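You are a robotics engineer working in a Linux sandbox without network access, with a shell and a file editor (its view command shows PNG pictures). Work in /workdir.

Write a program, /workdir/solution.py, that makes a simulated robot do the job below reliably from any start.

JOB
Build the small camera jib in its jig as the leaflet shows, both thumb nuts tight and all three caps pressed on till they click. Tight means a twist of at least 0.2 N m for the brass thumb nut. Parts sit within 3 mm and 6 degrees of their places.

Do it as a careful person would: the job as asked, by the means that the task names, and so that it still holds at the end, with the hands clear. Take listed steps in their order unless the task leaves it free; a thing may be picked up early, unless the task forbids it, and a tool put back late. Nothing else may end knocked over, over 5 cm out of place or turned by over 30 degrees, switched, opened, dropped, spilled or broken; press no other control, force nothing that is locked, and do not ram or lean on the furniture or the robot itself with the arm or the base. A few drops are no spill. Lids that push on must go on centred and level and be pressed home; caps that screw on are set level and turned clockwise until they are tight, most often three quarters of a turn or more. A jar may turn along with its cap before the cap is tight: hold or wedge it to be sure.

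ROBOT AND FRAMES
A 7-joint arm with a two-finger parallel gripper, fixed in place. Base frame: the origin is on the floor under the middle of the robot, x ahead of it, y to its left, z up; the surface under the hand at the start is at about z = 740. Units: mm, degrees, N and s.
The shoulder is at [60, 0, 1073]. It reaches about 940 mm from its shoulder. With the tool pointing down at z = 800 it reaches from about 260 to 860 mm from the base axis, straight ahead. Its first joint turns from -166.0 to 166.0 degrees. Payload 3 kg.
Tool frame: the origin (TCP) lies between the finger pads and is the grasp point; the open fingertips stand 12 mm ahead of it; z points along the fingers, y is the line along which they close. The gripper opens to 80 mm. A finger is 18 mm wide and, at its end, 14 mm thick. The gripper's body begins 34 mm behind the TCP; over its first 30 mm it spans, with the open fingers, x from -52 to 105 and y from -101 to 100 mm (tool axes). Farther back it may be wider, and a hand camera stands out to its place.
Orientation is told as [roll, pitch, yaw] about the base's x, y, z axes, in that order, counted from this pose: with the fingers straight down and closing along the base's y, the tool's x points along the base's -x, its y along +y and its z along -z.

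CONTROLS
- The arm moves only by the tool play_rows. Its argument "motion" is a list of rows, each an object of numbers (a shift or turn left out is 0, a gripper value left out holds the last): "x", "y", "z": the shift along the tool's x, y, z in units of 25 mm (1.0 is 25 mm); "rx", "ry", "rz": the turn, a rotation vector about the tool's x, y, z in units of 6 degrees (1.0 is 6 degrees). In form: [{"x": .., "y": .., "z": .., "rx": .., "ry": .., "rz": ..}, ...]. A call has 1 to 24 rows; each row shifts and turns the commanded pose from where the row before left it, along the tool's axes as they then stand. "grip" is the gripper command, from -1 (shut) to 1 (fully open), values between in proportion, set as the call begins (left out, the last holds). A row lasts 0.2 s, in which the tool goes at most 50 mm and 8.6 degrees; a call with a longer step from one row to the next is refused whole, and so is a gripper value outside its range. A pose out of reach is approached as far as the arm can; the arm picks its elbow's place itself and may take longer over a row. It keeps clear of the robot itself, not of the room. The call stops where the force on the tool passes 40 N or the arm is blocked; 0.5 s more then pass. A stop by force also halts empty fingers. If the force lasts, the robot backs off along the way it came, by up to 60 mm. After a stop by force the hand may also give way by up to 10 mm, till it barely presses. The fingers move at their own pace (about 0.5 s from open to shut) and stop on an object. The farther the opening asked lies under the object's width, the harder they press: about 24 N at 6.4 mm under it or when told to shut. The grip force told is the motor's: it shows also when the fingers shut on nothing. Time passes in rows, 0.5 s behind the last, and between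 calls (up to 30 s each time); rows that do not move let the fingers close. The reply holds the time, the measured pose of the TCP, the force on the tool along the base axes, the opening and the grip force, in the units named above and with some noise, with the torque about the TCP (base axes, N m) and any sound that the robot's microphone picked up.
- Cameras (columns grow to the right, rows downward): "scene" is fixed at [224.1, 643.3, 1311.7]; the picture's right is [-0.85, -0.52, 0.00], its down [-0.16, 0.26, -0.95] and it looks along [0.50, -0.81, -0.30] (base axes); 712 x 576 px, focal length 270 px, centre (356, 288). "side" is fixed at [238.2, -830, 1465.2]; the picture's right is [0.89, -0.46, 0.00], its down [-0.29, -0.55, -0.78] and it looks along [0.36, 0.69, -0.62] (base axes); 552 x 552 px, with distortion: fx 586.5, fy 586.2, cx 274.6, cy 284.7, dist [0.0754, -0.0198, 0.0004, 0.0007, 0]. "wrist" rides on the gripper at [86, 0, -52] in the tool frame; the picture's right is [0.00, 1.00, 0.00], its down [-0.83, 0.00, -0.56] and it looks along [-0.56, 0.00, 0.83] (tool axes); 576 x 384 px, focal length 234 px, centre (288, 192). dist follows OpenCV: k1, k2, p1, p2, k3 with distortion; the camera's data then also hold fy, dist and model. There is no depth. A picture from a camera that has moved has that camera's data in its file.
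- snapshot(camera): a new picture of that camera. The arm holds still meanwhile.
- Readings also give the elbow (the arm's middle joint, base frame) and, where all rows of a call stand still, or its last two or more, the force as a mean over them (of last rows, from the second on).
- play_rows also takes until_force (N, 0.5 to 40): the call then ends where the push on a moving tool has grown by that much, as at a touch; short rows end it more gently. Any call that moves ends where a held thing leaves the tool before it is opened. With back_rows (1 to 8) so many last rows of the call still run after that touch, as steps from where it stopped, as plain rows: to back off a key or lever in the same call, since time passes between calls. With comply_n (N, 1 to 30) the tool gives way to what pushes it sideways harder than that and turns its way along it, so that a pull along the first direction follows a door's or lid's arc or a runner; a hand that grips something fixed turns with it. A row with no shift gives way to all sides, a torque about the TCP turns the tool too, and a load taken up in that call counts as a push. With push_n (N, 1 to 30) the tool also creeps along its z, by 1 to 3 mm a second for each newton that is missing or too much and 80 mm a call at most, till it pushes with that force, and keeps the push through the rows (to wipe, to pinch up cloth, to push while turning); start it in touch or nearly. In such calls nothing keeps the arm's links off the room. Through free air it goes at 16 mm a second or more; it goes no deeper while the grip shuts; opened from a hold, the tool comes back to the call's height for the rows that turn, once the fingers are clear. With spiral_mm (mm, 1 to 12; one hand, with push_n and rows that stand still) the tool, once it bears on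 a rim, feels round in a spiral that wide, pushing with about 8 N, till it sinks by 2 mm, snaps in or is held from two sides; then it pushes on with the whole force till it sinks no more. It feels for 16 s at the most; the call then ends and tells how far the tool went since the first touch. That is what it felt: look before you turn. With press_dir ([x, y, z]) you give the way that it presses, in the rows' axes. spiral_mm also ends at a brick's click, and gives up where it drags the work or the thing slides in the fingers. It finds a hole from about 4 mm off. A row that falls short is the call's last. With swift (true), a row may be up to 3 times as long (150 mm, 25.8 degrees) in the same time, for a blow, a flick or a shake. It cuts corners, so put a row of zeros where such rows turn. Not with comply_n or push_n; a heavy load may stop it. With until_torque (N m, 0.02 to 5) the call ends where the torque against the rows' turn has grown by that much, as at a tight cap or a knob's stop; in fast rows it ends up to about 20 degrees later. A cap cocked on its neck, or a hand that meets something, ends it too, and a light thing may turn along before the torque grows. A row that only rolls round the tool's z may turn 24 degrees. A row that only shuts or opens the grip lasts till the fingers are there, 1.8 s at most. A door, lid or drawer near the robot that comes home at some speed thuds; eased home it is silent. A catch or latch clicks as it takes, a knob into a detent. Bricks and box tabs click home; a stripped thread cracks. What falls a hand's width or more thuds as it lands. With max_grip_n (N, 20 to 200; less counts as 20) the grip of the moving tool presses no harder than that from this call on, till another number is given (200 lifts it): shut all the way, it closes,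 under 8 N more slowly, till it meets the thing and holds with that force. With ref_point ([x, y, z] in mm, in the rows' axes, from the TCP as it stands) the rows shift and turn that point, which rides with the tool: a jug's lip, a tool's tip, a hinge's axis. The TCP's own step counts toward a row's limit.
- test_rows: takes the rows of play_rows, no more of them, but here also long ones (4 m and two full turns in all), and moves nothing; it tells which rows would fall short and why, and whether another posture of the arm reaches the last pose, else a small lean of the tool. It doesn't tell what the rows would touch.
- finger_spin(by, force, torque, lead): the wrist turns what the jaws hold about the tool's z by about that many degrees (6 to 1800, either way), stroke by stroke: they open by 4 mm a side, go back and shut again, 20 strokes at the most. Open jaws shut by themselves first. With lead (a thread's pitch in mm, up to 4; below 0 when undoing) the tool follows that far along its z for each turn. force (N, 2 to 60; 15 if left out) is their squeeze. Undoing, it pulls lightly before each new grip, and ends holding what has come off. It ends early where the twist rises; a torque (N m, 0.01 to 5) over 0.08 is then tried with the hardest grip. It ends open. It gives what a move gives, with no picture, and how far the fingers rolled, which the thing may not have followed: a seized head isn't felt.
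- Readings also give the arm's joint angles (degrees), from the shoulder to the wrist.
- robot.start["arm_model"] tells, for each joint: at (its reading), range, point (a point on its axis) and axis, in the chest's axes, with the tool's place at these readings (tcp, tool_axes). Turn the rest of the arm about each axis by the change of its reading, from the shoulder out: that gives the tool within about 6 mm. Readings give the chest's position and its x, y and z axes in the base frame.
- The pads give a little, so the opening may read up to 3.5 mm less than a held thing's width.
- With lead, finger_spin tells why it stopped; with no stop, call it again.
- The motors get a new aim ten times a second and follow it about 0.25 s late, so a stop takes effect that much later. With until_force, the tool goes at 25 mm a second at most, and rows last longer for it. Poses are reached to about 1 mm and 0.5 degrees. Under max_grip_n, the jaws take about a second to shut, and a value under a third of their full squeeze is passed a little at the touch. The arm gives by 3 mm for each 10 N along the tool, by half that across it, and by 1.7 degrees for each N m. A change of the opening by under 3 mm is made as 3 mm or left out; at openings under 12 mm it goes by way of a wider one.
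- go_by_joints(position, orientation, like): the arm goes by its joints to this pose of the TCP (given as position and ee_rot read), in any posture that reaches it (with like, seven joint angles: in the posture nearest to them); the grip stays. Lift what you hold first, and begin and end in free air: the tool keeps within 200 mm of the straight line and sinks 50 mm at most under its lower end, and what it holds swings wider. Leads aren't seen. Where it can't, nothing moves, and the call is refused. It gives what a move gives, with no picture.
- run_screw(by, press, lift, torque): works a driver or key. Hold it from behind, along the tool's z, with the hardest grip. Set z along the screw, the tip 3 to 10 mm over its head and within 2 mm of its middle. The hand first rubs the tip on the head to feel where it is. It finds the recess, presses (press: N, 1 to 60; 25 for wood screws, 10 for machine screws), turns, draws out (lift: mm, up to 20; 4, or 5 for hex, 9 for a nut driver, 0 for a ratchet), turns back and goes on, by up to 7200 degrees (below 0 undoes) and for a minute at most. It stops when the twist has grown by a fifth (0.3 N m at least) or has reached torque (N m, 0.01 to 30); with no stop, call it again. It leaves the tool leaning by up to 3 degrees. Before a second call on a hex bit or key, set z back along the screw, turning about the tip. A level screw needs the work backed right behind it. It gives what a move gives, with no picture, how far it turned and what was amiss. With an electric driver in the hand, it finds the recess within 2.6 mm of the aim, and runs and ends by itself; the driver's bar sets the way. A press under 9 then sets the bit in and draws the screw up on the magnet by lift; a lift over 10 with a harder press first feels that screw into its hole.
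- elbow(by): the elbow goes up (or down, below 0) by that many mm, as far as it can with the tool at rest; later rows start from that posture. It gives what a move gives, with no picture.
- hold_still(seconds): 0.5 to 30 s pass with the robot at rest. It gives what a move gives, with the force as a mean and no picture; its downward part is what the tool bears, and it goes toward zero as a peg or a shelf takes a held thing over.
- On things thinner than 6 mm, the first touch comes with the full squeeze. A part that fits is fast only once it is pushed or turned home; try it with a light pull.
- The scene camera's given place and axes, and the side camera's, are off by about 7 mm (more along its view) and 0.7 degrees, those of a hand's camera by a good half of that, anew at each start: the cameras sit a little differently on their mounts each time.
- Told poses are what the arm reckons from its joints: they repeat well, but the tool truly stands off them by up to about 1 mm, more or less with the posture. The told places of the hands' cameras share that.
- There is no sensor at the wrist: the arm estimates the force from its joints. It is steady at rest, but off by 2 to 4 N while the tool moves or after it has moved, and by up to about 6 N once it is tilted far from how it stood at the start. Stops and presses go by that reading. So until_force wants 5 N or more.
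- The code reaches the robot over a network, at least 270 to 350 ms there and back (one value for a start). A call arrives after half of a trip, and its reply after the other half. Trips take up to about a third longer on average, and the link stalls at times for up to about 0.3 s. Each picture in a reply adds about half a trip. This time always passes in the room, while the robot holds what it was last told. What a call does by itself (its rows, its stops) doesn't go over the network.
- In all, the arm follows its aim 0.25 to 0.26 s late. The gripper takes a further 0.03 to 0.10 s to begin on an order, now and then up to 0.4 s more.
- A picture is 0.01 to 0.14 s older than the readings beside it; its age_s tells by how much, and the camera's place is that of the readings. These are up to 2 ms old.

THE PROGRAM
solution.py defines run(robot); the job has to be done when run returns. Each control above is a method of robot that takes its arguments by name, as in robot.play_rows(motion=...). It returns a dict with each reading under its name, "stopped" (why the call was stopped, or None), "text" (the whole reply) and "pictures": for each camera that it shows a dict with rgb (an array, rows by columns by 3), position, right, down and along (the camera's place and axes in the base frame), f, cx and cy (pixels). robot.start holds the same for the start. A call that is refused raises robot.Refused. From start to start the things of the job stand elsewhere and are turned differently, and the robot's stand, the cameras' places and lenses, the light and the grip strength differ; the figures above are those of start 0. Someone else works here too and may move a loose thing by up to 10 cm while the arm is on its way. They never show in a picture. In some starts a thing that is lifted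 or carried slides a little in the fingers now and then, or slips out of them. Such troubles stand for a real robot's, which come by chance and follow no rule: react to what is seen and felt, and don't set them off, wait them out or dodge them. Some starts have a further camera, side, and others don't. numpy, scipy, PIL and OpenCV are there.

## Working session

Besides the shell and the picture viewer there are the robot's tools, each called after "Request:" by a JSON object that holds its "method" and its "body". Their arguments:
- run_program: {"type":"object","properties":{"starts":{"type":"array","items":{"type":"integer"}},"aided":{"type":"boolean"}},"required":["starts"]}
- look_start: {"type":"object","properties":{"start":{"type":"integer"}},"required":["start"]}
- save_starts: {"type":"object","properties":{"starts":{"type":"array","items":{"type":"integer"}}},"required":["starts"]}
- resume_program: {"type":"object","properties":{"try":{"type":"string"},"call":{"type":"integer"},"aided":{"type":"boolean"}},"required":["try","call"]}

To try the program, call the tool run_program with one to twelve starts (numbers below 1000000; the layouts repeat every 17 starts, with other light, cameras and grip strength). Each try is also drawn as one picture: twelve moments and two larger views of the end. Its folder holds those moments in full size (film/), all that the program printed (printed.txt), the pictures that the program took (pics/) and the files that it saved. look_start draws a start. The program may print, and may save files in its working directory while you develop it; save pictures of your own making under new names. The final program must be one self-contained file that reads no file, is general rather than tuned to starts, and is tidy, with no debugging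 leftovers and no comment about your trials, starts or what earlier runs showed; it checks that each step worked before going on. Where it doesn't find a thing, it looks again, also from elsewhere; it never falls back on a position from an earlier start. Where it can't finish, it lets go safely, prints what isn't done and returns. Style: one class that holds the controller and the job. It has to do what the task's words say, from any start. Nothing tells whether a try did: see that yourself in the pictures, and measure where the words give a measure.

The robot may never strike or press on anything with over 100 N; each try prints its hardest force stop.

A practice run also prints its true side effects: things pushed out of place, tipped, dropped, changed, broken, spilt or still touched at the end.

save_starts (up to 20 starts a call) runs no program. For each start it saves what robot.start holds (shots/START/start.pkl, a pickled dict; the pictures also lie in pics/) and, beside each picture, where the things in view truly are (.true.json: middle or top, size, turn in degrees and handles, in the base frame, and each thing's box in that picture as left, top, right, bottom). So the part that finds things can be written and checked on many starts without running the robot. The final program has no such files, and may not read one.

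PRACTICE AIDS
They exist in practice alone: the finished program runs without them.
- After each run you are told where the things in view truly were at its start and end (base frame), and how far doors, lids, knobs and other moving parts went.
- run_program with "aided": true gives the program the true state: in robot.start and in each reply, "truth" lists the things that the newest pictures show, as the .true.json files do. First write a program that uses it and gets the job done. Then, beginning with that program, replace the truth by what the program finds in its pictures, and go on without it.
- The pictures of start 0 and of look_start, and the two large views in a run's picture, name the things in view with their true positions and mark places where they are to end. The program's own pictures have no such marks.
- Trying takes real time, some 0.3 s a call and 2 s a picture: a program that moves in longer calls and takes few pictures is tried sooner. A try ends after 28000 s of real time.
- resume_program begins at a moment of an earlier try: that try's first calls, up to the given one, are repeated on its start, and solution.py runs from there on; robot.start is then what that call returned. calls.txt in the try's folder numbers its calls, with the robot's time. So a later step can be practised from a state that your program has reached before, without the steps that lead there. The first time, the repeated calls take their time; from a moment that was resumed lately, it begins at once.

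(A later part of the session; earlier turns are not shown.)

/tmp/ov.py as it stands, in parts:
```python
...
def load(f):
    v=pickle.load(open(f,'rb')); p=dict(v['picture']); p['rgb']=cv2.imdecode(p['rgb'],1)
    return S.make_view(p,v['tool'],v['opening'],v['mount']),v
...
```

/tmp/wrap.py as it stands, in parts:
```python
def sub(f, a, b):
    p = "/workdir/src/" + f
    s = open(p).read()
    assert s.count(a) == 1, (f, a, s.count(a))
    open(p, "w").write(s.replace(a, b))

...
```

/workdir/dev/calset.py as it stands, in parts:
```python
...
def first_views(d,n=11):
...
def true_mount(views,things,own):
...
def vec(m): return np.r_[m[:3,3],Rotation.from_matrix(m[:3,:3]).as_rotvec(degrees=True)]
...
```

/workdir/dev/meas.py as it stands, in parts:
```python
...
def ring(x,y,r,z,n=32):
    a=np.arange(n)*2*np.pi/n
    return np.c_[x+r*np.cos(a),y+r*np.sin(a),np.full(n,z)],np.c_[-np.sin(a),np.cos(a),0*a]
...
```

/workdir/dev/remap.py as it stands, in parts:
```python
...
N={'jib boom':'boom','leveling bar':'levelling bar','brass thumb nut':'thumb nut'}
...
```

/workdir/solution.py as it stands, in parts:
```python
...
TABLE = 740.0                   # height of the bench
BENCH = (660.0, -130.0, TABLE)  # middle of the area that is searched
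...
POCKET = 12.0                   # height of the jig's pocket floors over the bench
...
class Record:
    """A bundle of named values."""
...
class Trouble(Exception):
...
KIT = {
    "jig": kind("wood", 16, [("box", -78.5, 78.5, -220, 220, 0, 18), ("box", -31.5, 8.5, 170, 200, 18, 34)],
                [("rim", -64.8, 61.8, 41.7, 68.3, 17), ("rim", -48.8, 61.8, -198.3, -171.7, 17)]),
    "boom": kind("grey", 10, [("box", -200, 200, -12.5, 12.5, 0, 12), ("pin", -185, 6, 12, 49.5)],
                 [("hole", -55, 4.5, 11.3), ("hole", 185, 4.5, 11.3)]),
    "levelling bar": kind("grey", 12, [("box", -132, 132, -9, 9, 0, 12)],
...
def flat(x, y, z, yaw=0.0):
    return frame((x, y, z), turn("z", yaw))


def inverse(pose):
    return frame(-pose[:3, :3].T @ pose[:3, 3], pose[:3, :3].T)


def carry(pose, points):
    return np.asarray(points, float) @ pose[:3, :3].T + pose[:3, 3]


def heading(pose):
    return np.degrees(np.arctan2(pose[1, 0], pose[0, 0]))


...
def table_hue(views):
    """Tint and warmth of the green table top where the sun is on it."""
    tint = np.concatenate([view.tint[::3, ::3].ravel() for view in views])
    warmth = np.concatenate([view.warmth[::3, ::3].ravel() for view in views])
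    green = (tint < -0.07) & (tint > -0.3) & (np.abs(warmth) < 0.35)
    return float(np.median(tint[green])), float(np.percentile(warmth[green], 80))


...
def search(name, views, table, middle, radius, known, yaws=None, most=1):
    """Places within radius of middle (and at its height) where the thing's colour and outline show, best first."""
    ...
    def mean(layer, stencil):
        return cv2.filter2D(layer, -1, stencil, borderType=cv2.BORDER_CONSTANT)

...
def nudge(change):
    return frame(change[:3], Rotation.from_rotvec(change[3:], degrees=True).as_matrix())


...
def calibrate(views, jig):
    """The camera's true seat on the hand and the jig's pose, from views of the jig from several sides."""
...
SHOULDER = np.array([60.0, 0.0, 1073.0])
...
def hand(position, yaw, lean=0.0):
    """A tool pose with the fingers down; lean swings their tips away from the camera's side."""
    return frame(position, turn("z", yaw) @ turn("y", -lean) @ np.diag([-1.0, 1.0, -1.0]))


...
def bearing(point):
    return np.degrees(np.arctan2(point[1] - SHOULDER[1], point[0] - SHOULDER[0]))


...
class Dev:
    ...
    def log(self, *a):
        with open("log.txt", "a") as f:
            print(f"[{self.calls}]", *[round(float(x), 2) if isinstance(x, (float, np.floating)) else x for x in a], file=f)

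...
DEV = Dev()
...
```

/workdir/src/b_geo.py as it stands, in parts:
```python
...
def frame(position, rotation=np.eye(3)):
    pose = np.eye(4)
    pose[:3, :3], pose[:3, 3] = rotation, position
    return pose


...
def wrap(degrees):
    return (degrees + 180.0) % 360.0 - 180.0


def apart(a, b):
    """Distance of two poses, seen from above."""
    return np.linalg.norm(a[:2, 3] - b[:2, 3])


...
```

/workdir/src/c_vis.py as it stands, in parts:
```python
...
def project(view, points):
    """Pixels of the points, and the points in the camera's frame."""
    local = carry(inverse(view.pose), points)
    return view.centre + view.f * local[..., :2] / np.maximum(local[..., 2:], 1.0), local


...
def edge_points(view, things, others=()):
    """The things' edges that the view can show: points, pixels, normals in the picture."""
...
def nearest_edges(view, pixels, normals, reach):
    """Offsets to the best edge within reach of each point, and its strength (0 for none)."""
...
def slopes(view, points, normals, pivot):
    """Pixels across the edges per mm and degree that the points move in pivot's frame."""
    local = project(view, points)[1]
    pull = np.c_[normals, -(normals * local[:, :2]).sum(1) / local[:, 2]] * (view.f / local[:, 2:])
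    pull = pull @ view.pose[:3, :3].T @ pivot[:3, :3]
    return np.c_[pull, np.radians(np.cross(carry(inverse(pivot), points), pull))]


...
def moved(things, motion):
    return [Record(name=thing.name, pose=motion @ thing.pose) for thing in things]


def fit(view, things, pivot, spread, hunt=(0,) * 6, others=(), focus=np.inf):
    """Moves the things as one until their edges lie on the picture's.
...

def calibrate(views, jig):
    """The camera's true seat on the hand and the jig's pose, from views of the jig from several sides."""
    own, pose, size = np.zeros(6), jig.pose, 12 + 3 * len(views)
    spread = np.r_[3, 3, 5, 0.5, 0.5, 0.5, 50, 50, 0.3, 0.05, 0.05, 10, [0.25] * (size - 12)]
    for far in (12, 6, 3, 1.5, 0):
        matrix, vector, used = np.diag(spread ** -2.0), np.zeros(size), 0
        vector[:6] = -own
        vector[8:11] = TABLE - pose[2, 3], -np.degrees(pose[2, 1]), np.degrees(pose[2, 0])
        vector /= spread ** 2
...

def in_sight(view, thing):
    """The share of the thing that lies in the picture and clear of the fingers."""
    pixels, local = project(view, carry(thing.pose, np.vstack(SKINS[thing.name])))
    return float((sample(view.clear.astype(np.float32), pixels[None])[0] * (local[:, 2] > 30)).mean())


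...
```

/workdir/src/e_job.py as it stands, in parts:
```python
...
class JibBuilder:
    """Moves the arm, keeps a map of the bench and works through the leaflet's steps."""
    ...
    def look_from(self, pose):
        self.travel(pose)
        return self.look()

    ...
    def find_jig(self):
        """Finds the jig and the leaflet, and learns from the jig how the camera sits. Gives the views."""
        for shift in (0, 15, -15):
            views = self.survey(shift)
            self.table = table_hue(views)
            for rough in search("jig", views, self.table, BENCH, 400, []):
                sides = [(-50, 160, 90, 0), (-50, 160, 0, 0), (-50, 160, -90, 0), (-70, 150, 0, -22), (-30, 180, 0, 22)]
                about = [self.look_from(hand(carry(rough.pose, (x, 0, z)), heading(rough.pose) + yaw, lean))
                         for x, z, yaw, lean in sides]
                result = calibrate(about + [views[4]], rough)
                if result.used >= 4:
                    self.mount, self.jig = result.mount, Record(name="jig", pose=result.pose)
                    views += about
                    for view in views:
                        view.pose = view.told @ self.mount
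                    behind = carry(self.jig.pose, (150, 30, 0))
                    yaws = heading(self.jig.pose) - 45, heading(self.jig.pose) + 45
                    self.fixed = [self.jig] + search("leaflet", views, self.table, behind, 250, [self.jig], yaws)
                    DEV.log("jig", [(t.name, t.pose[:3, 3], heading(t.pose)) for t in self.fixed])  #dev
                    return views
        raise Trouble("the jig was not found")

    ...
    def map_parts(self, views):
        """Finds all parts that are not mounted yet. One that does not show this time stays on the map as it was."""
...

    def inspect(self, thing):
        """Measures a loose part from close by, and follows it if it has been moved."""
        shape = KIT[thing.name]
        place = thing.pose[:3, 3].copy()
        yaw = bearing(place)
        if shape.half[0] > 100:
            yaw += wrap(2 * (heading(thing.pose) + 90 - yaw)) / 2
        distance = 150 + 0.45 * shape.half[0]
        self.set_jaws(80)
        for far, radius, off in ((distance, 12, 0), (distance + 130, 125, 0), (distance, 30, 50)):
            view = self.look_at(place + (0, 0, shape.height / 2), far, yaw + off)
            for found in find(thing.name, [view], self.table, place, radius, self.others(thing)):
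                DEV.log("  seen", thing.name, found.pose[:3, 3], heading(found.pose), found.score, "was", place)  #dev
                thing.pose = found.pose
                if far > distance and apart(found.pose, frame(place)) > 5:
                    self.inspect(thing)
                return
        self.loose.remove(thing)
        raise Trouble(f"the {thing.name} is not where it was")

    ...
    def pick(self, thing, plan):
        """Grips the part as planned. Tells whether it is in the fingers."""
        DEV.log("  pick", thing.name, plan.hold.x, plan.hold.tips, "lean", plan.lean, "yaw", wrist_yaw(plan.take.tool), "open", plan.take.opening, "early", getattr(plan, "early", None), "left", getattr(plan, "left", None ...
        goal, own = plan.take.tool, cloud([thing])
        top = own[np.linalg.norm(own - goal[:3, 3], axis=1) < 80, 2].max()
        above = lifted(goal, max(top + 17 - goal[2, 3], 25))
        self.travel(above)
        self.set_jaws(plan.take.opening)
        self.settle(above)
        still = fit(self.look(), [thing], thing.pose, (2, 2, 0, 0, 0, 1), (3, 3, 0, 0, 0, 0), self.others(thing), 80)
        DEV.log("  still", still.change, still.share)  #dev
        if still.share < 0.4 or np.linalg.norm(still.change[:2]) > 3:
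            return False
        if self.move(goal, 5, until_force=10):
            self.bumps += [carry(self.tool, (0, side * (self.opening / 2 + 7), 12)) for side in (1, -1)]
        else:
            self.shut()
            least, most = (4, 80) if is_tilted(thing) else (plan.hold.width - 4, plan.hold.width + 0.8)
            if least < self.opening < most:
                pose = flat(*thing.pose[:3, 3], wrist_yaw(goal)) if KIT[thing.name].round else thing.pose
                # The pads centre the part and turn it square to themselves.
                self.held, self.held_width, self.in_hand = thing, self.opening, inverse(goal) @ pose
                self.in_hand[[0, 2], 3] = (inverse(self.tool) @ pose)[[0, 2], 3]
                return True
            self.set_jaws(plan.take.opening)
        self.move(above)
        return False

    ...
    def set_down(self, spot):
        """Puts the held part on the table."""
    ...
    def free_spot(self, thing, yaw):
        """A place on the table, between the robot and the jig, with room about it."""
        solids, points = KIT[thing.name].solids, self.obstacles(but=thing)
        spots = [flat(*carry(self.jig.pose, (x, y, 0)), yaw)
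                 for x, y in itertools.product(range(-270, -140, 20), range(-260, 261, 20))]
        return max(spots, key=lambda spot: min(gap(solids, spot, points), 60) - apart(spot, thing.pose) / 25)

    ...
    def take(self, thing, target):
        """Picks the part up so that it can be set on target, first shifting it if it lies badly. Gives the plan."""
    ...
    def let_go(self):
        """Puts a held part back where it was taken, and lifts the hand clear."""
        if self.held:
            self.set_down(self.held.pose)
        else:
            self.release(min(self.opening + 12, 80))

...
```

```bash
cd /workdir; cat src/[a-y]_*.py > solution.py; cat > dev/calsel.py <<'EOF'
import sys; sys.path[:0]=['/workdir/dev']
from calset import *
from remap import N
def things_of(d):
    tr={}
    for f in sorted(glob.glob(d+'/view_*.pkl'))[:8]:
        for t in pickle.load(open(f,'rb'))['truth']:
            n=N.get(t['name'],t['name'])
            if n in KIT and n!='jig': tr[n,tuple(t['centre'])]=t['yaw']
    out=[Record(name='jig',pose=flat(750,-130,740))]
    for (n,c),yaw in tr.items():
        out.append(Record(name=n,pose=flat(*c[:2],740,yaw+90)@flat(0,16*('camera' in n),0) if 'bracket' in n else flat(*c[:2],740,yaw)))
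    return out
def err(a,b):
    P=np.array([[0,0,150],[50,0,130],[-50,0,130],[0,30,100.]])
    return np.sqrt(((carry(nudge(a),P)-carry(nudge(b),P))**2).sum(1).mean())
# 6:(170,22) 7:(170,0) 8:(135,-11) 9:90 10:45 11:0 12:-45 13:-90 14:(0,-22) 15:(0,22) 16:(170,-22) 17:(90,-22) 18:(-90,-22) 19:(40,-22) 20:(130,-22) 21:(-45,-22)
SETS={'old':[9,11,13,14,15,4],'+170':[7,9,11,13,14,15,4],'8':[7,8,9,10,11,13,14,15,4],'opp':[7,16,8,9,11,14,15,12,4],'opp2':[7,16,9,11,13,14,15,4],'down':[16,20,17,19,14,21,18,7,11,15],'all':list(range(7,22))}
def prep(d):
    views=first_views(d,22); table=table_hue(views[:6]); rough=search('jig',views[:6],table,BENCH,400,[])[0]
    return views,rough
def one(d):
    views,rough=prep(d)
    R={k:calibrate([views[i] for i in s],rough) for k,s in SETS.items()}
    own=vec(R['all'].mount); things=things_of(d)
    for _ in range(2): own=true_mount(views[:6]+views[7:],things,own)
    print(d[-13:],own,' '.join(f"{k} {err(vec(r.mount),own):.2f}/{np.hypot(*(r.pose[:2,3]-(750,-130))):.1f}/{len(SETS[k])-r.used}" for k,r in R.items()),flush=True)
    return d,own
if __name__=='__main__':
    pickle.dump(dict(multiprocessing.Pool(2).map(one,sorted(glob.glob('/workdir/runs/037*')),1)),open('/workdir/dev/mounts2.pkl','wb'))
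EOF
time python3 dev/calsel.py
```

```text
037_start1028 [-0.66 -0.    2.91  0.02 -0.29 -0.41] old 1.25/1.5/0 +170 1.41/1.6/0 8 1.45/1.5/0 opp 1.64/1.4/0 opp2 1.40/1.5/0 down 1.70/1.4/0 all 1.57/1.4/0
037_start1026 [ 0.26  2.57  0.23  0.44 -0.2   0.34] old 2.01/2.7/0 +170 2.00/2.6/0 8 2.11/2.4/0 opp 2.02/2.5/0 opp2 1.99/2.6/0 down 1.73/2.5/0 all 1.91/2.4/0
/037_start203 [ 3.08 -4.65  0.5  -0.16 -0.81  0.17] old 1.39/2.6/0 +170 1.42/2.4/0 8 1.45/2.3/0 opp 1.53/2.1/0 opp2 1.40/2.3/0 down 1.66/2.1/0 all 1.57/2.2/0
/037_start200 [ 0.81 -6.3   2.78 -0.05 -0.05  0.01] old 1.65/1.6/0 +170 1.45/1.4/0 8 1.46/1.4/0 opp 1.22/1.4/0 opp2 1.35/1.4/0 down 1.24/1.3/0 all 1.49/1.4/0
/037_start206 [-5.16  0.83 -1.96 -0.11  0.38 -0.73] old 0.31/1.5/0 +170 0.40/1.5/0 8 0.48/1.5/0 opp 0.42/1.5/0 opp2 0.43/1.5/0 down 0.68/1.3/0 all 0.71/1.4/0
/037_start205 [-0.31  0.98 -2.09 -0.29  0.4  -0.53] old 0.98/1.2/0 +170 0.86/1.1/0 8 0.90/1.2/0 opp 0.78/1.1/0 opp2 0.82/1.0/0 down 0.84/1.1/0 all 0.92/1.2/0
/037_start209 [ 6.89 -1.58  4.83 -0.14 -0.19 -0.17] old 3.82/3.9/0 +170 0.91/1.2/0 8 1.02/1.3/0 opp 0.85/1.2/0 opp2 0.93/1.2/0 down 0.76/1.1/0 all 0.85/1.2/0
/037_start210 [-4.09 -3.47 -6.39 -0.12 -0.26  0.18] old 2.04/1.8/0 +170 2.01/1.9/0 8 1.95/1.8/0 opp 2.13/1.8/0 opp2 2.02/1.9/0 down 2.24/1.9/0 all 2.01/1.8/0
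s/037_start28 [ 1.15  4.23  0.68  0.46  0.12 -0.44] old 2.02/1.3/0 +170 2.20/1.5/0 8 2.19/1.5/0 opp 2.38/1.6/0 opp2 2.23/1.6/0 down 2.52/1.6/0 all 2.30/1.6/0
s/037_start39 [ 1.07  3.63 -3.46 -0.11  0.24  0.36] old 0.91/1.0/0 +170 1.30/1.4/0 8 1.31/1.3/0 opp 1.20/1.3/0 opp2 1.29/1.3/0 down 1.32/1.3/0 all 1.24/1.3/0
s/037_start40 [ 3.8   0.07  9.52 -0.45  0.21 -0.16] old 0.81/1.3/0 +170 0.80/1.3/0 8 0.79/1.2/0 opp 0.86/1.3/0 opp2 0.76/1.3/0 down 0.90/1.3/0 all 0.88/1.2/0
s/037_start43 [ 4.99  1.54  1.94  0.07 -0.12 -0.34] old 0.49/1.4/0 +170 0.59/1.4/0 8 0.69/1.6/0 opp 0.74/1.7/0 opp2 0.58/1.5/0 down 0.81/1.8/0 all 0.77/1.8/0
real	4m13.602s
user	7m26.748s
sys	0m16.307s
```

```bash
cd /workdir; cat > /tmp/cal2.py <<'EOF'
import sys; sys.path[:0]=['/workdir/dev']
from calsel import *
SETS={'old':[9,11,13,14,15,4],'ring':[7,8,9,10,11,12,13,14,15],'7':[7,8,9,11,13,14,15,4]}
def one(d):
    views,rough=prep(d); rng=np.random.default_rng(1)
    ref=vec(calibrate(views[7:],rough).mount); line=d[-13:]
    roughs=[Record(name='jig',pose=flat(750+x,-130+y,740,a)) for x,y,a in ((14,-6,2.5),(-14,9,-2.5),(8,12,-3))]
    for k,s in SETS.items():
        line+=f' | {k}'
        for r in [rough]+roughs:
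            c=calibrate([views[i] for i in s],r); line+=f' {err(vec(c.mount),ref):.1f}'+('' if c.used==len(s) else f'(-{len(s)-c.used})')
    print(line,flush=True)
multiprocessing.Pool(2).map(one,sorted(glob.glob('/workdir/runs/037*')),1)
EOF
time python3 /tmp/cal2.py
```

```text
037_start1028 | old 0.5 0.5 0.5 0.5 | ring 0.2 0.2 0.2 0.2 | 7 0.1 0.1 0.1 0.1
037_start1026 | old 0.2 0.2 0.2 0.2 | ring 0.2 0.2 0.2 0.2 | 7 0.2 0.2 0.2 0.2
/037_start200 | old 0.5 0.5 1.0 0.5 | ring 0.3 0.3 0.3 0.3 | 7 0.2 0.2 0.2 0.2
/037_start203 | old 0.7 0.7 0.7 0.7 | ring 0.1 0.1 0.1 0.1 | 7 0.2 0.2 0.2 0.2
/037_start206 | old 0.4 0.4 0.4 0.4 | ring 0.3 0.3 0.3 0.1 | 7 0.3 0.3 0.3 1.5(-4)
/037_start205 | old 0.4 0.4 0.4 0.4 | ring 0.2 0.2 0.2 0.2 | 7 0.1 0.1 0.1 0.1
/037_start210 | old 0.6 0.6 0.6 0.6 | ring 0.2 3.4(-1) 0.2 0.2 | 7 0.1 3.6(-1) 0.1 0.1
/037_start209 | old 3.0 3.0 0.6 9.2(-2) | ring 0.2 0.2 0.2 0.3 | 7 0.3 0.3 0.3 0.3
s/037_start28 | old 0.5 0.5 0.5 0.5 | ring 0.3 0.3 0.3 0.3 | 7 0.2 0.2 0.2 0.2
s/037_start39 | old 0.6 0.6 0.6 0.6 | ring 0.4 0.1 0.1 0.1 | 7 0.3 0.1 0.1 0.1
s/037_start43 | old 0.5 0.5 0.5 0.5(-1) | ring 0.1 0.1 0.1 0.1 | 7 0.2 0.2 0.2 0.7
s/037_start40 | old 0.2 0.2 0.2 0.2 | ring 0.1 0.1 0.1 0.1 | 7 0.1 0.1 0.1 0.1
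real	5m51.253s
user	9m16.268s
sys	0m35.075s
```

```bash
cd /workdir; cat > /tmp/cal3.py <<'EOF'
import sys; sys.path[:0]=['/workdir/dev']
from calsel import *
import solution
_fit=solution.fit; n=[0]
def spy(*a,**k):
    r=_fit(*a,**k); print(r.change[[0,1,2,5]].round(1),round(r.share,2),end=' '); n[0]+=1
    if n[0]%9==0: print()
    return r
solution.fit=spy
views,rough=prep('/workdir/runs/037_start210')
c=calibrate([views[i] for i in [7,8,9,10,11,12,13,14,15]],Record(name='jig',pose=flat(764,-136,740,2.5))); print(vec(c.mount),c.pose[:2,3])
EOF
python3 /tmp/cal3.py
```

```text
[-2.8  2.8 -2.6 -2. ] 0.55 [-5.8  8.5 -6.  -1.9] 0.57 [-12.   12.8  -0.9  -1.8] 0.66 [-13.3 -10.8  -4.8  -2.3] 0.73 [-7.1 11.4 -4.3 -2.2] 0.87 [-8.3  4.7 -3.8 -1.8] 0.65 [-12.    0.2  -3.7  -2.1] 0.87 [-9.1 11.7 -7.1 -2.2] 0.9 [-6.9 10.9 -0.9 -2.2] 0.92 
[ 4.  -0.9 -2.1 -0. ] 0.6 [ 0.9  3.4 -1.5 -0. ] 0.6 [-8.2  3.   8.4  0.3] 0.77 [-2.9  7.2 -1.8  0.1] 0.7 [ 2.1  4.9 -1.3  0.1] 0.88 [ 2.3 -2.  -1.   0.1] 0.79 [-2.9 -5.6  0.  -0. ] 0.92 [ 0.9  5.3 -3.7  0.1] 0.89 [1.7 4.2 1.3 0.1] 0.92 
[-0.  -1.  -1.1  0. ] 0.57 [ 4.   1.   1.4 -0.1] 0.61 [-1.1  3.7  2.2 -0.1] 0.65 [-2.4  2.5 -1.3  0.1] 0.7 [ 0.5  1.2 -0.9  0.1] 0.88 [-0.1 -3.6 -0.5  0.1] 0.79 [-4.2 -3.8  0.5  0. ] 0.77 [-0.1  1.3 -3.   0.1] 0.89 [-0.3  0.7  1.3  0.1] 0.91 
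[ 1.8 -2.3 -0.6 -0.1] 0.56 [-1.9  0.3  0.1  0. ] 0.51 [-0.6 -1.5  2.4  0.3] 0.58 [-3.1  1.7 -0.8 -0. ] 0.7 [ 0.1  1.4 -0.6  0. ] 0.88 [ 0.7 -1.1 -1.9 -0.2] 0.82 [-3.  -3.4 -1.  -0.2] 0.63 [-0.2  1.5 -2.4  0.1] 0.89 [-1.   1.1  1.3 -0. ] 0.91 
[-0.6 -1.3 -0.1  0. ] 0.45 [ 0.2  0.6  0.7 -0. ] 0.51 [-2.3 -5.2  7.6 -0.2] 0.68 [-1.9  1.1 -0.6 -0. ] 0.69 [ 0.3  0.9 -0.   0. ] 0.88 [ 0.6 -0.9 -1.2 -0.2] 0.82 [-2.7 -2.3 -0.1 -0.2] 0.62 [-0.5  0.3 -0.4  0. ] 0.78 [-0.6  0.7  1.5  0.1] 0.92 
[-3.58 -2.68 -6.05 -0.32  0.13 -0.  ] [ 751.55 -128.8 ]
```

```bash
cd /workdir; python3 - <<'EOF'
p='/workdir/src/c_vis.py'; s=open(p).read()
a=s.index('def calibrate('); b=s.index('def in_sight(')
s=s[:a]+'''def jig_equations(view, pose, far):
    """Normal equations from the jig's edges in the view, or None if they are not found within far of pose.

    The unknowns are changes of the camera's seat (6), of the jig's pose (6), and a shift of this view alone (3).
    """
    jig = Record(name="jig", pose=pose)
    alone = fit(view, [jig], pose, (8, 8, 8, 1, 1, 2), (far, far, 0.75 * far, 0, 0, far / 8))
    if alone.share < 0.5:
        return None
    points, pixels, normals = edge_points(view, moved([jig], alone.motion))
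    miss, strength = nearest_edges(view, pixels, normals, 1.5)
    weight = 0.5 * strength / (1 + (miss / 0.5) ** 2)
    points = carry(inverse(alone.motion), points)
    miss = miss + ((pixels - project(view, points)[0]) * normals).sum(1)
    by_jig = slopes(view, points, normals, pose)
    rate = np.c_[-slopes(view, points, normals, view.pose), by_jig, by_jig[:, :3]]
    return rate.T * weight @ rate + np.diag([0] * 12 + [0.25 ** -2] * 3), rate.T * weight @ miss


def calibrate(views, jig):
    """The camera's true seat on the hand, the jig's pose, and how many of the views of the jig agree with them."""
    own, pose = np.zeros(6), jig.pose
    prior = np.array([3, 3, 5, 0.5, 0.5, 0.5, 50, 50, 0.3, 0.05, 0.05, 10]) ** -2.0
    for far in (12, 8, 4, 2, 0):
        for view in views:
            view.pose = view.told @ nudge(own)
        systems = list(filter(None, (jig_equations(view, pose, far) for view in views)))
        level = np.r_[-own, 0, 0, TABLE - pose[2, 3], -np.degrees(pose[2, 1]), np.degrees(pose[2, 0]), 0]
        shifts = np.zeros(len(systems))
        for _ in range(8):
            matrix, vector = np.diag(prior), prior * level
            for (a, b), shift in zip(systems, shifts):
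                share = a[:12, 12:] @ np.linalg.inv(a[12:, 12:])
                matrix = matrix + (a[:12, :12] - share @ a[12:, :12]) / (1 + shift ** 2)
                vector = vector + (b[:12] - share @ b[12:]) / (1 + shift ** 2)
            step = np.linalg.solve(matrix, vector)
            shifts = [np.linalg.norm(np.linalg.solve(a[12:, 12:], b[12:] - a[12:, :12] @ step)) for a, b in systems]
        own, pose = own + step[:6], pose @ nudge(step[6:])
    agreed = sum(shift < 1.2 for shift in shifts)
    return Record(mount=nudge(own), pose=flat(*pose[:2, 3], TABLE, heading(pose)), used=agreed, shifts=shifts)


'''+s[b:]
open(p,'w').write(s)
EOF
cat src/[a-y]_*.py > solution.py
cat > /tmp/cal2.py <<'EOF'
import sys; sys.path[:0]=['/workdir/dev']
from calsel import *
SETS={'ring':[7,8,9,10,11,12,13,14,15]}
def one(d):
    views,rough=prep(d); rng=np.random.default_rng(1)
    ref=vec(calibrate(views[7:],rough).mount); line=d[-13:]
    roughs=[Record(name='jig',pose=flat(750+x,-130+y,740,a)) for x,y,a in ((14,-6,2.5),(-14,9,-2.5),(8,12,-3),(-10,-12,3))]
    for k,s in SETS.items():
        line+=f' | {k}'
        for r in [rough]+roughs:
            t=time.time(); c=calibrate([views[i] for i in s],r); line+=f' {err(vec(c.mount),ref):.1f}'+('' if c.used==len(s) else f'(-{len(s)-c.used})')
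            if r is rough: sh=np.round(c.shifts,1); t0=time.time()-t
    print(line,sh,'%.0fs'%t0,flush=True)
multiprocessing.Pool(2).map(one,sorted(glob.glob('/workdir/runs/037*')),1)
EOF
time python3 /tmp/cal2.py
```

```text
037_start1026 | ring 0.2 0.2 0.2 0.2 0.2 [0.3 0.3 0.2 0.5 0.2 0.2 0.3 0.4 0.2] 6s
037_start1028 | ring 0.2 0.2 0.2 0.2 0.2 [0.4 0.3 0.2 0.3 0.2 0.4 0.5 0.5 0.6] 6s
/037_start200 | ring 0.3 0.3 0.3 0.3 0.3 [0.5 0.4 0.2 0.5 0.2 0.7 0.3 0.3 0.5] 5s
/037_start203 | ring 0.2 0.2 0.2 0.2 13.3(-5) [0.5 0.3 0.1 0.3 0.3 0.2 0.5 0.1 0.2] 5s
/037_start205 | ring 0.2 0.2 0.2 0.2 0.2 [0.5 0.4 0.2 0.3 0.2 0.2 0.2 0.4 0.4] 5s
/037_start206 | ring 0.2 0.2 0.2 13.3(-5) 0.2 [0.2 0.2 0.2 0.2 0.3 0.2 0.1 0.1 0.2] 4s
/037_start209 | ring 0.2 0.2 0.2 0.2 0.2 [0.3 0.3 0.2 0.2 0.2 0.4 0.4 0.3 0.1] 5s
/037_start210 | ring 0.2 0.2 0.2 0.2 0.2 [0.2 0.1 0.  0.2 0.2 0.2 0.3 0.3 0.3] 4s
s/037_start28 | ring 0.3 0.3 0.3 0.3 0.3 [0.3 0.2 0.2 0.2 0.3 0.3 0.2 0.4 0.6] 5s
s/037_start39 | ring 0.1 0.1 0.1 0.3 0.1 [0.1 0.2 0.2 0.3 0.2 0.2 0.3 0.3 0.3] 5s
s/037_start40 | ring 0.1 0.1 0.1 0.1 0.1 [0.4 0.1 0.1 0.4 0.2 0.4 0.2 0.2 0.9] 6s
s/037_start43 | ring 0.1 0.1 0.1 0.1 0.1 [0.3 0.5 0.3 0.1 0.2 0.3 0.3 0.3 0.3] 7s
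real	3m56.234s
user	5m33.504s
sys	0m21.656s
```

```bash
cd /workdir; cat > /tmp/w3.py <<'EOF'
exec(open('/tmp/wrap.py').read().split('sub("b_geo.py"')[0])
c="c_vis.py"; e="e_job.py"
sub(c,"(far, far, 0.75 * far, 0, 0, far / 8))","(far, far, 0.75 * far, 0, 0, far / 4))")
sub(c,"used=agreed, shifts=shifts)","agreed=agreed)")
sub(e,'''                sides = [(-50, 160, 90, 0), (-50, 160, 0, 0), (-50, 160, -90, 0), (-70, 150, 0, -22), (-30, 180, 0, 22)]
                about = [self.look_from(hand(carry(rough.pose, (x, 0, z)), heading(rough.pose) + yaw, lean))
                         for x, z, yaw, lean in sides]
                result = calibrate(about + [views[4]], rough)
                if result.used >= 4:
                    self.mount, self.jig = result.mount, Record(name="jig", pose=result.pose)
                    views += about
''','''                ring = [self.look_from(hand(carry(rough.pose, (x, 0, z)), heading(rough.pose) + yaw, lean))
                        for x, z, yaw, lean in sides]
                result = calibrate(ring, rough)
                DEV.log("agreed", result.agreed)  #dev
                if result.agreed >= len(ring) - 2:
                    self.mount, self.jig = result.mount, Record(name="jig", pose=result.pose)
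                    views += ring[:-2]  # the last two have the arm in them
''')
sub(e,'''Gives the views."""
        for shift in (0, 15, -15):
''','''Gives the views."""
        sides = [(-30, 180, 0, 22), (-70, 150, 0, -22), *((-50, 160, yaw, 0) for yaw in (-90, -45, 0, 45, 90)),
                 (-20, 160, 135, -11), (-10, 170, 165, 0)]
        for shift in (0, 15, -15):
''')
sub(e,'''        if still.share < 0.4 or np.linalg.norm(still.change[:2]) > 3:
            return False
''','''        off = np.linalg.norm(still.change[:2])
        if still.share < (0.4 if off < 2 else 0.5) or off > 6:
            return False
        if off > 2:
            halfway = thing.pose @ nudge(still.change / 2) @ inverse(thing.pose)
            thing.pose, goal = halfway @ thing.pose, halfway @ goal
''')
sub(e,'''    def inspect(self, thing):
        """Measures a loose part from close by, and follows it if it has been moved."""
        shape = KIT[thing.name]
        place = thing.pose[:3, 3].copy()
        yaw = bearing(place)
''','''    def inspect(self, thing, side=0):
        """Measures a loose part from close by, and follows it if it has been moved."""
        shape = KIT[thing.name]
        place = thing.pose[:3, 3].copy()
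        yaw = bearing(place) + side
''')
sub(e,"            self.inspect(thing)\n            plan","            self.inspect(thing, (0, 0, 60, -60, 120, 0)[attempt])\n            plan")
EOF
python3 /tmp/w3.py; cat > dev/far.py <<'EOF'


def run(robot):
    b = JibBuilder(robot)
    b.map_parts(b.find_jig())
    for thing in sorted(b.loose, key=lambda t: -apart(t.pose, frame(SHOULDER)))[:1]:
        target = b.jig.pose @ (flat(6.5, -185, POCKET) if "bracket" in thing.name else flat(43, -185, 46))
        for k in range(2):
            try:
                b.take(thing, target)
                print(thing.name, "taken")
                b.set_down(b.free_spot(thing, 0))
                break
            except Trouble as t:
                print(thing.name, t)
                DEV.log("TROUBLE", t)
                b.let_go()
EOF
cat src/[a-y]_*.py dev/far.py > solution.py; python3 -c "import solution"
```

```text
(no output)
```

Request:
{"method": "run_program", "body": {"starts": [201,209], "aided": true}}

```text
start 201: the program ran to its end; ended at 142 s after 63 calls; force stops 0; side effects: none; picture: runs/038_start201/film.png
truly, at the start (base frame, mm): mast bracket middle [867.0, 90.0, 761.0], turned -119.0 degrees; camera bracket middle [749.0, -408.0, 763.0], turned -80.0 degrees; spacer middle [581.0, -354.0, 744.0], turned -82.0 degrees; spacer middle [647.0, -323.0, 744.0], turned -61.0 degrees; spacer middle [645.0, -370.0, 744.0], turned -74.0 degrees; spacer middle [667.0, -482.0, 744.0], turned -120.0 degrees; jib boom middle [522.0, -128.0, 765.0], turned -76.0 degrees; leveling bar middle [633.0, -54.0, 746.0], turned -91.0 degrees; large counterweight middle [595.0, 137.0, 747.0], turned -89.0 degrees; small counterweight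 middle [501.0, 148.0, 746.0], turned -69.0 degrees; brass thumb nut middle [851.0, 226.0, 748.0], turned -105.0 degrees; pin cap middle [739.0, -562.0, 747.0], turned -117.0 degrees; brass thumb nut middle [718.0, 157.0, 748.0], turned -116.0 degrees; pin cap middle [615.0, -540.0, 747.0], turned -110.0 degrees; post cap middle [717.0, 212.0, 748.0], turned -92.0 degrees
truly, at the end (base frame, mm): mast bracket middle [867.0, 90.0, 761.0], turned -119.0 degrees; camera bracket middle [749.0, -408.0, 763.0], turned -80.0 degrees; spacer middle [581.0, -354.0, 744.0], turned -82.0 degrees; spacer middle [647.0, -323.0, 744.0], turned -61.0 degrees; spacer middle [645.0, -370.0, 744.0], turned -74.0 degrees; spacer middle [667.0, -482.0, 744.0], turned -120.0 degrees; jib boom middle [522.0, -128.0, 765.0], turned -76.0 degrees; leveling bar middle [633.0, -54.0, 746.0], turned -91.0 degrees; large counterweight middle [595.0, 137.0, 747.0], turned -89.0 degrees; small counterweight middle [501.0, 148.0, 746.0], turned -69.0 degrees; brass thumb nut middle [851.0, 226.0, 748.0], turned -105.0 degrees; pin cap middle [500.0, -390.0, 747.0], turned -120.0 degrees; brass thumb nut middle [718.0, 157.0, 748.0], turned -116.0 degrees; pin cap middle [615.0, -540.0, 747.0], turned -110.0 degrees; post cap middle [717.0, 212.0, 748.0], turned -92.0 degrees
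pin cap taken

start 209: the program ran to its end; ended at 143 s after 62 calls; force stops 0; side effects: none; picture: runs/038_start209/film.png
truly, at the start (base frame, mm): mast bracket middle [703.0, 137.0, 761.0], turned -126.0 degrees; camera bracket middle [843.0, -439.0, 763.0], turned -75.0 degrees; spacer middle [529.0, -335.0, 744.0], turned -67.0 degrees; spacer middle [594.0, -486.0, 744.0], turned -60.0 degrees; spacer middle [747.0, -404.0, 744.0], turned -86.0 degrees; spacer middle [648.0, -455.0, 744.0], turned -78.0 degrees; jib boom middle [570.0, -58.0, 765.0], turned -96.0 degrees; leveling bar middle [649.0, -174.0, 746.0], turned -87.0 degrees; large counterweight middle [485.0, 37.0, 747.0], turned -65.0 degrees; small counterweight middle [547.0, 265.0, 746.0], turned -79.0 degrees; brass thumb nut middle [743.0, 218.0, 748.0], turned -66.0 degrees; pin cap middle [540.0, -447.0, 747.0], turned -111.0 degrees; brass thumb nut middle [831.0, 270.0, 748.0], turned -75.0 degrees; pin cap middle [757.0, -524.0, 747.0], turned -90.0 degrees; post cap middle [553.0, 188.0, 748.0], turned -71.0 degrees
truly, at the end (base frame, mm): mast bracket middle [703.0, 137.0, 761.0], turned -126.0 degrees; camera bracket middle [542.0, -407.0, 763.0], turned -90.0 degrees; spacer middle [529.0, -335.0, 744.0], turned -67.0 degrees; spacer middle [594.0, -486.0, 744.0], turned -60.0 degrees; spacer middle [747.0, -404.0, 744.0], turned -86.0 degrees; spacer middle [648.0, -455.0, 744.0], turned -78.0 degrees; jib boom middle [570.0, -58.0, 765.0], turned -96.0 degrees; leveling bar middle [649.0, -174.0, 746.0], turned -87.0 degrees; large counterweight middle [485.0, 37.0, 747.0], turned -65.0 degrees; small counterweight middle [547.0, 265.0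, 746.0], turned -79.0 degrees; brass thumb nut middle [743.0, 218.0, 748.0], turned -66.0 degrees; pin cap middle [540.0, -447.0, 747.0], turned -111.0 degrees; brass thumb nut middle [831.0, 270.0, 748.0], turned -75.0 degrees; pin cap middle [757.0, -524.0, 747.0], turned -90.0 degrees; post cap middle [553.0, 188.0, 748.0], turned -71.0 degrees
camera bracket taken
```

```bash
cd /workdir; awk '/agreed/{f=1} f' runs/038_start201/log.txt | cut -c1-230 | head -50;  awk '/agreed/{f=1} f' runs/038_start209/log.txt | grep -v '    >' | cut -c1-200 | head
```

```text
[31] agreed 9
[31] jig [('jig', array([ 750.73, -129.98,  740.  ]), np.float64(-0.041490442276599385)), ('leaflet', array([ 912.75, -204.09,  740.  ]), np.float64(-12.042364600072107))]
[31] map boom 522,-127,740 -76 s0.84; levelling bar 634,-53,740 -91 s0.66; mast bracket 868,91,740 -28 s0.71; camera bracket 748,-392,740 10 s0.72; large counterweight 595,138,740 0 s0.85; small counterweight 501,148,740 -0 s0.79;
[32]     > grip=1 [737.9, -129.8, 909.6] [-0.1, -0.2, 163.7] F [0.8, -0.7, 0.1] T [0.05, 0.01, 0.11] w 80.0 0.1  
[33]     >  [718.5, -483.4, 909.8] [0.0, -20.8, -10.5] F [1.8, 1.4, 1.3] T [-0.21, 0.15, 0.1] w 80.0 0.0  
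[34]     >  [716.4, -540.1, 815.7] [-0.1, -23.9, -39.4] F [0.3, 0.7, 0.5] T [-0.17, -0.08, 0.09] w 80.0 0.1  
[35]   seen pin cap [ 739.82 -561.38  740.  ] 0.0 0.82 was [ 740.19 -561.32  740.  ]
[35]   pick pin cap 0 3.5 lean -48 yaw 135.0 open 36 early 0 left None cost 39.83
[36]     >  [656.9, -492.8, 816.0] [-0.2, 31.6, 94.8] F [1.5, 2.3, 0.7] T [-0.11, 0.12, 0.15] w 80.0 0.0  
[37]     >  [739.2, -561.8, 782.7] [-0.1, 47.9, 134.7] F [-0.4, 0.4, 0.8] T [-0.31, -0.16, 0.24] w 80.0 0.1  
[38]     > grip=-0.1 [739.1, -561.6, 782.1] [-0.2, 47.9, 134.6] F [0.0, -0.1, 0.9] T [-0.2, -0.16, 0.13] w 35.8 0.0  
[39]     >  [740.1, -561.6, 783.2] [-0.2, 47.9, 134.6] F [0.6, 0.4, 0.0] T [-0.2, -0.12, 0.04] w 35.8 0.1  
[40]     >  [739.5, -560.7, 783.2] [0.4, 48.3, 135.5] F [0.0, 0.3, -0.4] T [-0.19, -0.17, 0.19] w 35.8 0.1  
[41]   still [ 0.04 -0.4   0.    0.    0.   -0.  ] 1.0
[42]     > until_force=10 [739.9, -561.8, 758.8] [-0.1, 47.8, 135.1] F [2.7, 1.2, 1.8] T [-0.26, 0.15, -0.11] w 35.8 0.1  
[43]     > grip=-1 [740.0, -561.6, 758.7] [-0.1, 47.9, 135.2] F [2.6, 1.3, 1.7] T [-0.27, 0.15, -0.11] w 18.8 42.9  
[44]     >  [501.4, -388.5, 816.8] [0.0, 48.0, 132.9] F [2.3, 1.9, 0.4] T [-0.21, 0.06, 0.07] w 18.8 43.0  
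[45]     >  [501.5, -390.4, 779.2] [0.1, 48.0, 133.5] F [-0.1, 1.9, 2.5] T [-0.16, -0.07, 0.16] w 18.8 43.5  
[46]     > until_force=7 [501.2, -390.4, 758.2] [0.0, 48.0, 133.4] F [1.5, 1.1, 0.9] T [-0.27, -0.04, 0.1] w 18.8 43.3 STOP row 8: force 
[47]     > grip=-0.18 [501.2, -390.3, 758.2] [0.0, 48.0, 133.4] F [1.5, 1.2, 0.2] T [-0.29, -0.05, 0.12] w 32.8 0.0  
[48]     >  [501.0, -390.1, 798.1] [0.1, 47.9, 133.4] F [1.1, 2.3, 0.0] T [-0.38, -0.14, 0.13] w 32.8 0.0  
[49]     > grip=1 [501.3, -390.1, 797.9] [0.1, 48.0, 133.5] F [1.1, 2.3, -0.1] T [-0.37, -0.14, 0.13] w 80.0 0.0  
[50]     >  [500.1, -389.3, 822.8] [-0.1, 7.8, -13.5] F [2.1, -0.7, 2.5] T [0.09, 0.04, 0.14] w 80.0 0.1  
[51]     >  [499.5, -389.5, 823.7] [0.5, 0.1, -41.9] F [0.1, 0.6, 0.2] T [-0.07, -0.15, 0.04] w 80.0 0.1  
[52]   seen pin cap [ 501.82 -389.59  740.  ] 0.0 0.86 was [ 500.54 -389.8   740.  ]
[52]   pick pin cap 0 3.5 lean 3 yaw -45.0 open 36 early 0 left None cost 4.86
[53]     >  [502.1, -389.6, 780.8] [-0.3, -3.1, -44.5] F [-0.4, 0.0, 0.6] T [0.04, -0.19, 0.22] w 80.0 0.0  
[54]     > grip=-0.1 [501.8, -389.8, 780.9] [-0.3, -3.2, -44.5] F [0.1, 0.3, 0.4] T [0.0, -0.14, 0.23] w 36.0 0.1  
[55]     >  [501.8, -389.9, 780.8] [0.0, -2.8, -45.1] F [0.0, 1.1, 1.3] T [-0.04, -0.14, 0.18] w 36.0 0.1  
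[56]   still [-0.28 -0.01 -0.   -0.   -0.   -0.  ] 0.95
[57]     > until_force=10 [501.6, -389.2, 755.8] [0.0, -2.7, -45.1] F [1.0, 0.6, 1.1] T [-0.03, -0.07, 0.19] w 36.0 0.0  
[58]     > grip=-1 [501.6, -389.4, 756.0] [0.0, -2.8, -45.1] F [1.1, 0.6, 1.1] T [-0.04, -0.05, 0.18] w 18.8 42.8  
[59]     >  [500.4, -389.2, 814.4] [0.0, -3.0, -45.0] F [1.5, 2.4, 0.1] T [-0.28, 0.03, 0.05] w 18.8 43.1  
[60]     >  [500.3, -390.0, 775.7] [0.0, -3.0, -45.0] F [1.6, 1.7, 1.1] T [-0.19, -0.05, 0.1] w 18.8 42.4  
[61]     > until_force=7 [500.3, -390.1, 755.9] [0.0, -3.0, -45.0] F [-0.7, 1.0, 1.8] T [-0.13, -0.11, 0.13] w 18.8 43.0 STOP row 7: force 
[62]     > grip=-0.18 [500.3, -390.1, 755.9] [0.0, -3.0, -45.0] F [-0.3, 0.7, 0.6] T [-0.13, -0.12, 0.14] w 32.8 0.0  
[63]     >  [499.9, -390.0, 795.6] [0.0, -3.2, -45.5] F [2.0, 1.5, 0.9] T [-0.03, 0.1, 0.17] w 32.8 0.0  
[31] agreed 9
[31] jig [('jig', array([ 751.19, -129.91,  740.  ]), np.float64(-0.013153397967671157)), ('leaflet', array([913.2 ,  -3.95, 740.  ]), np.float64(10.28267909437499))]
[31] map boom 571,-57,740 -96 s0.83; levelling bar 650,-174,740 -87 s0.74; mast bracket 704,137,740 -36 s0.62; camera bracket 841,-424,740 15 s0.53; large counterweight 486,37,740 -0 s0.70; small coun
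[35]   seen camera bracket [ 840.31 -424.27  740.  ] 14.37 0.72 was [ 841.04 -424.08  740.  ]
[35]   pick camera bracket -18 22 lean -36 yaw 134.37 open 14 early 0 left None cost 63.08
[40]   still [0.02 0.79 0.   0.   0.   0.52] 0.9
[50]   seen camera bracket [ 536.87 -390.12  740.  ] 1.47 0.63 was [ 541.13 -389.87  740.  ]
[50]   pick camera bracket -12 8.2 lean 0 yaw 1.47 open 41 early 0 left None cost 14.28
[55]   still [ 0.63 -0.14  0.   -0.    0.    0.45] 0.83
```

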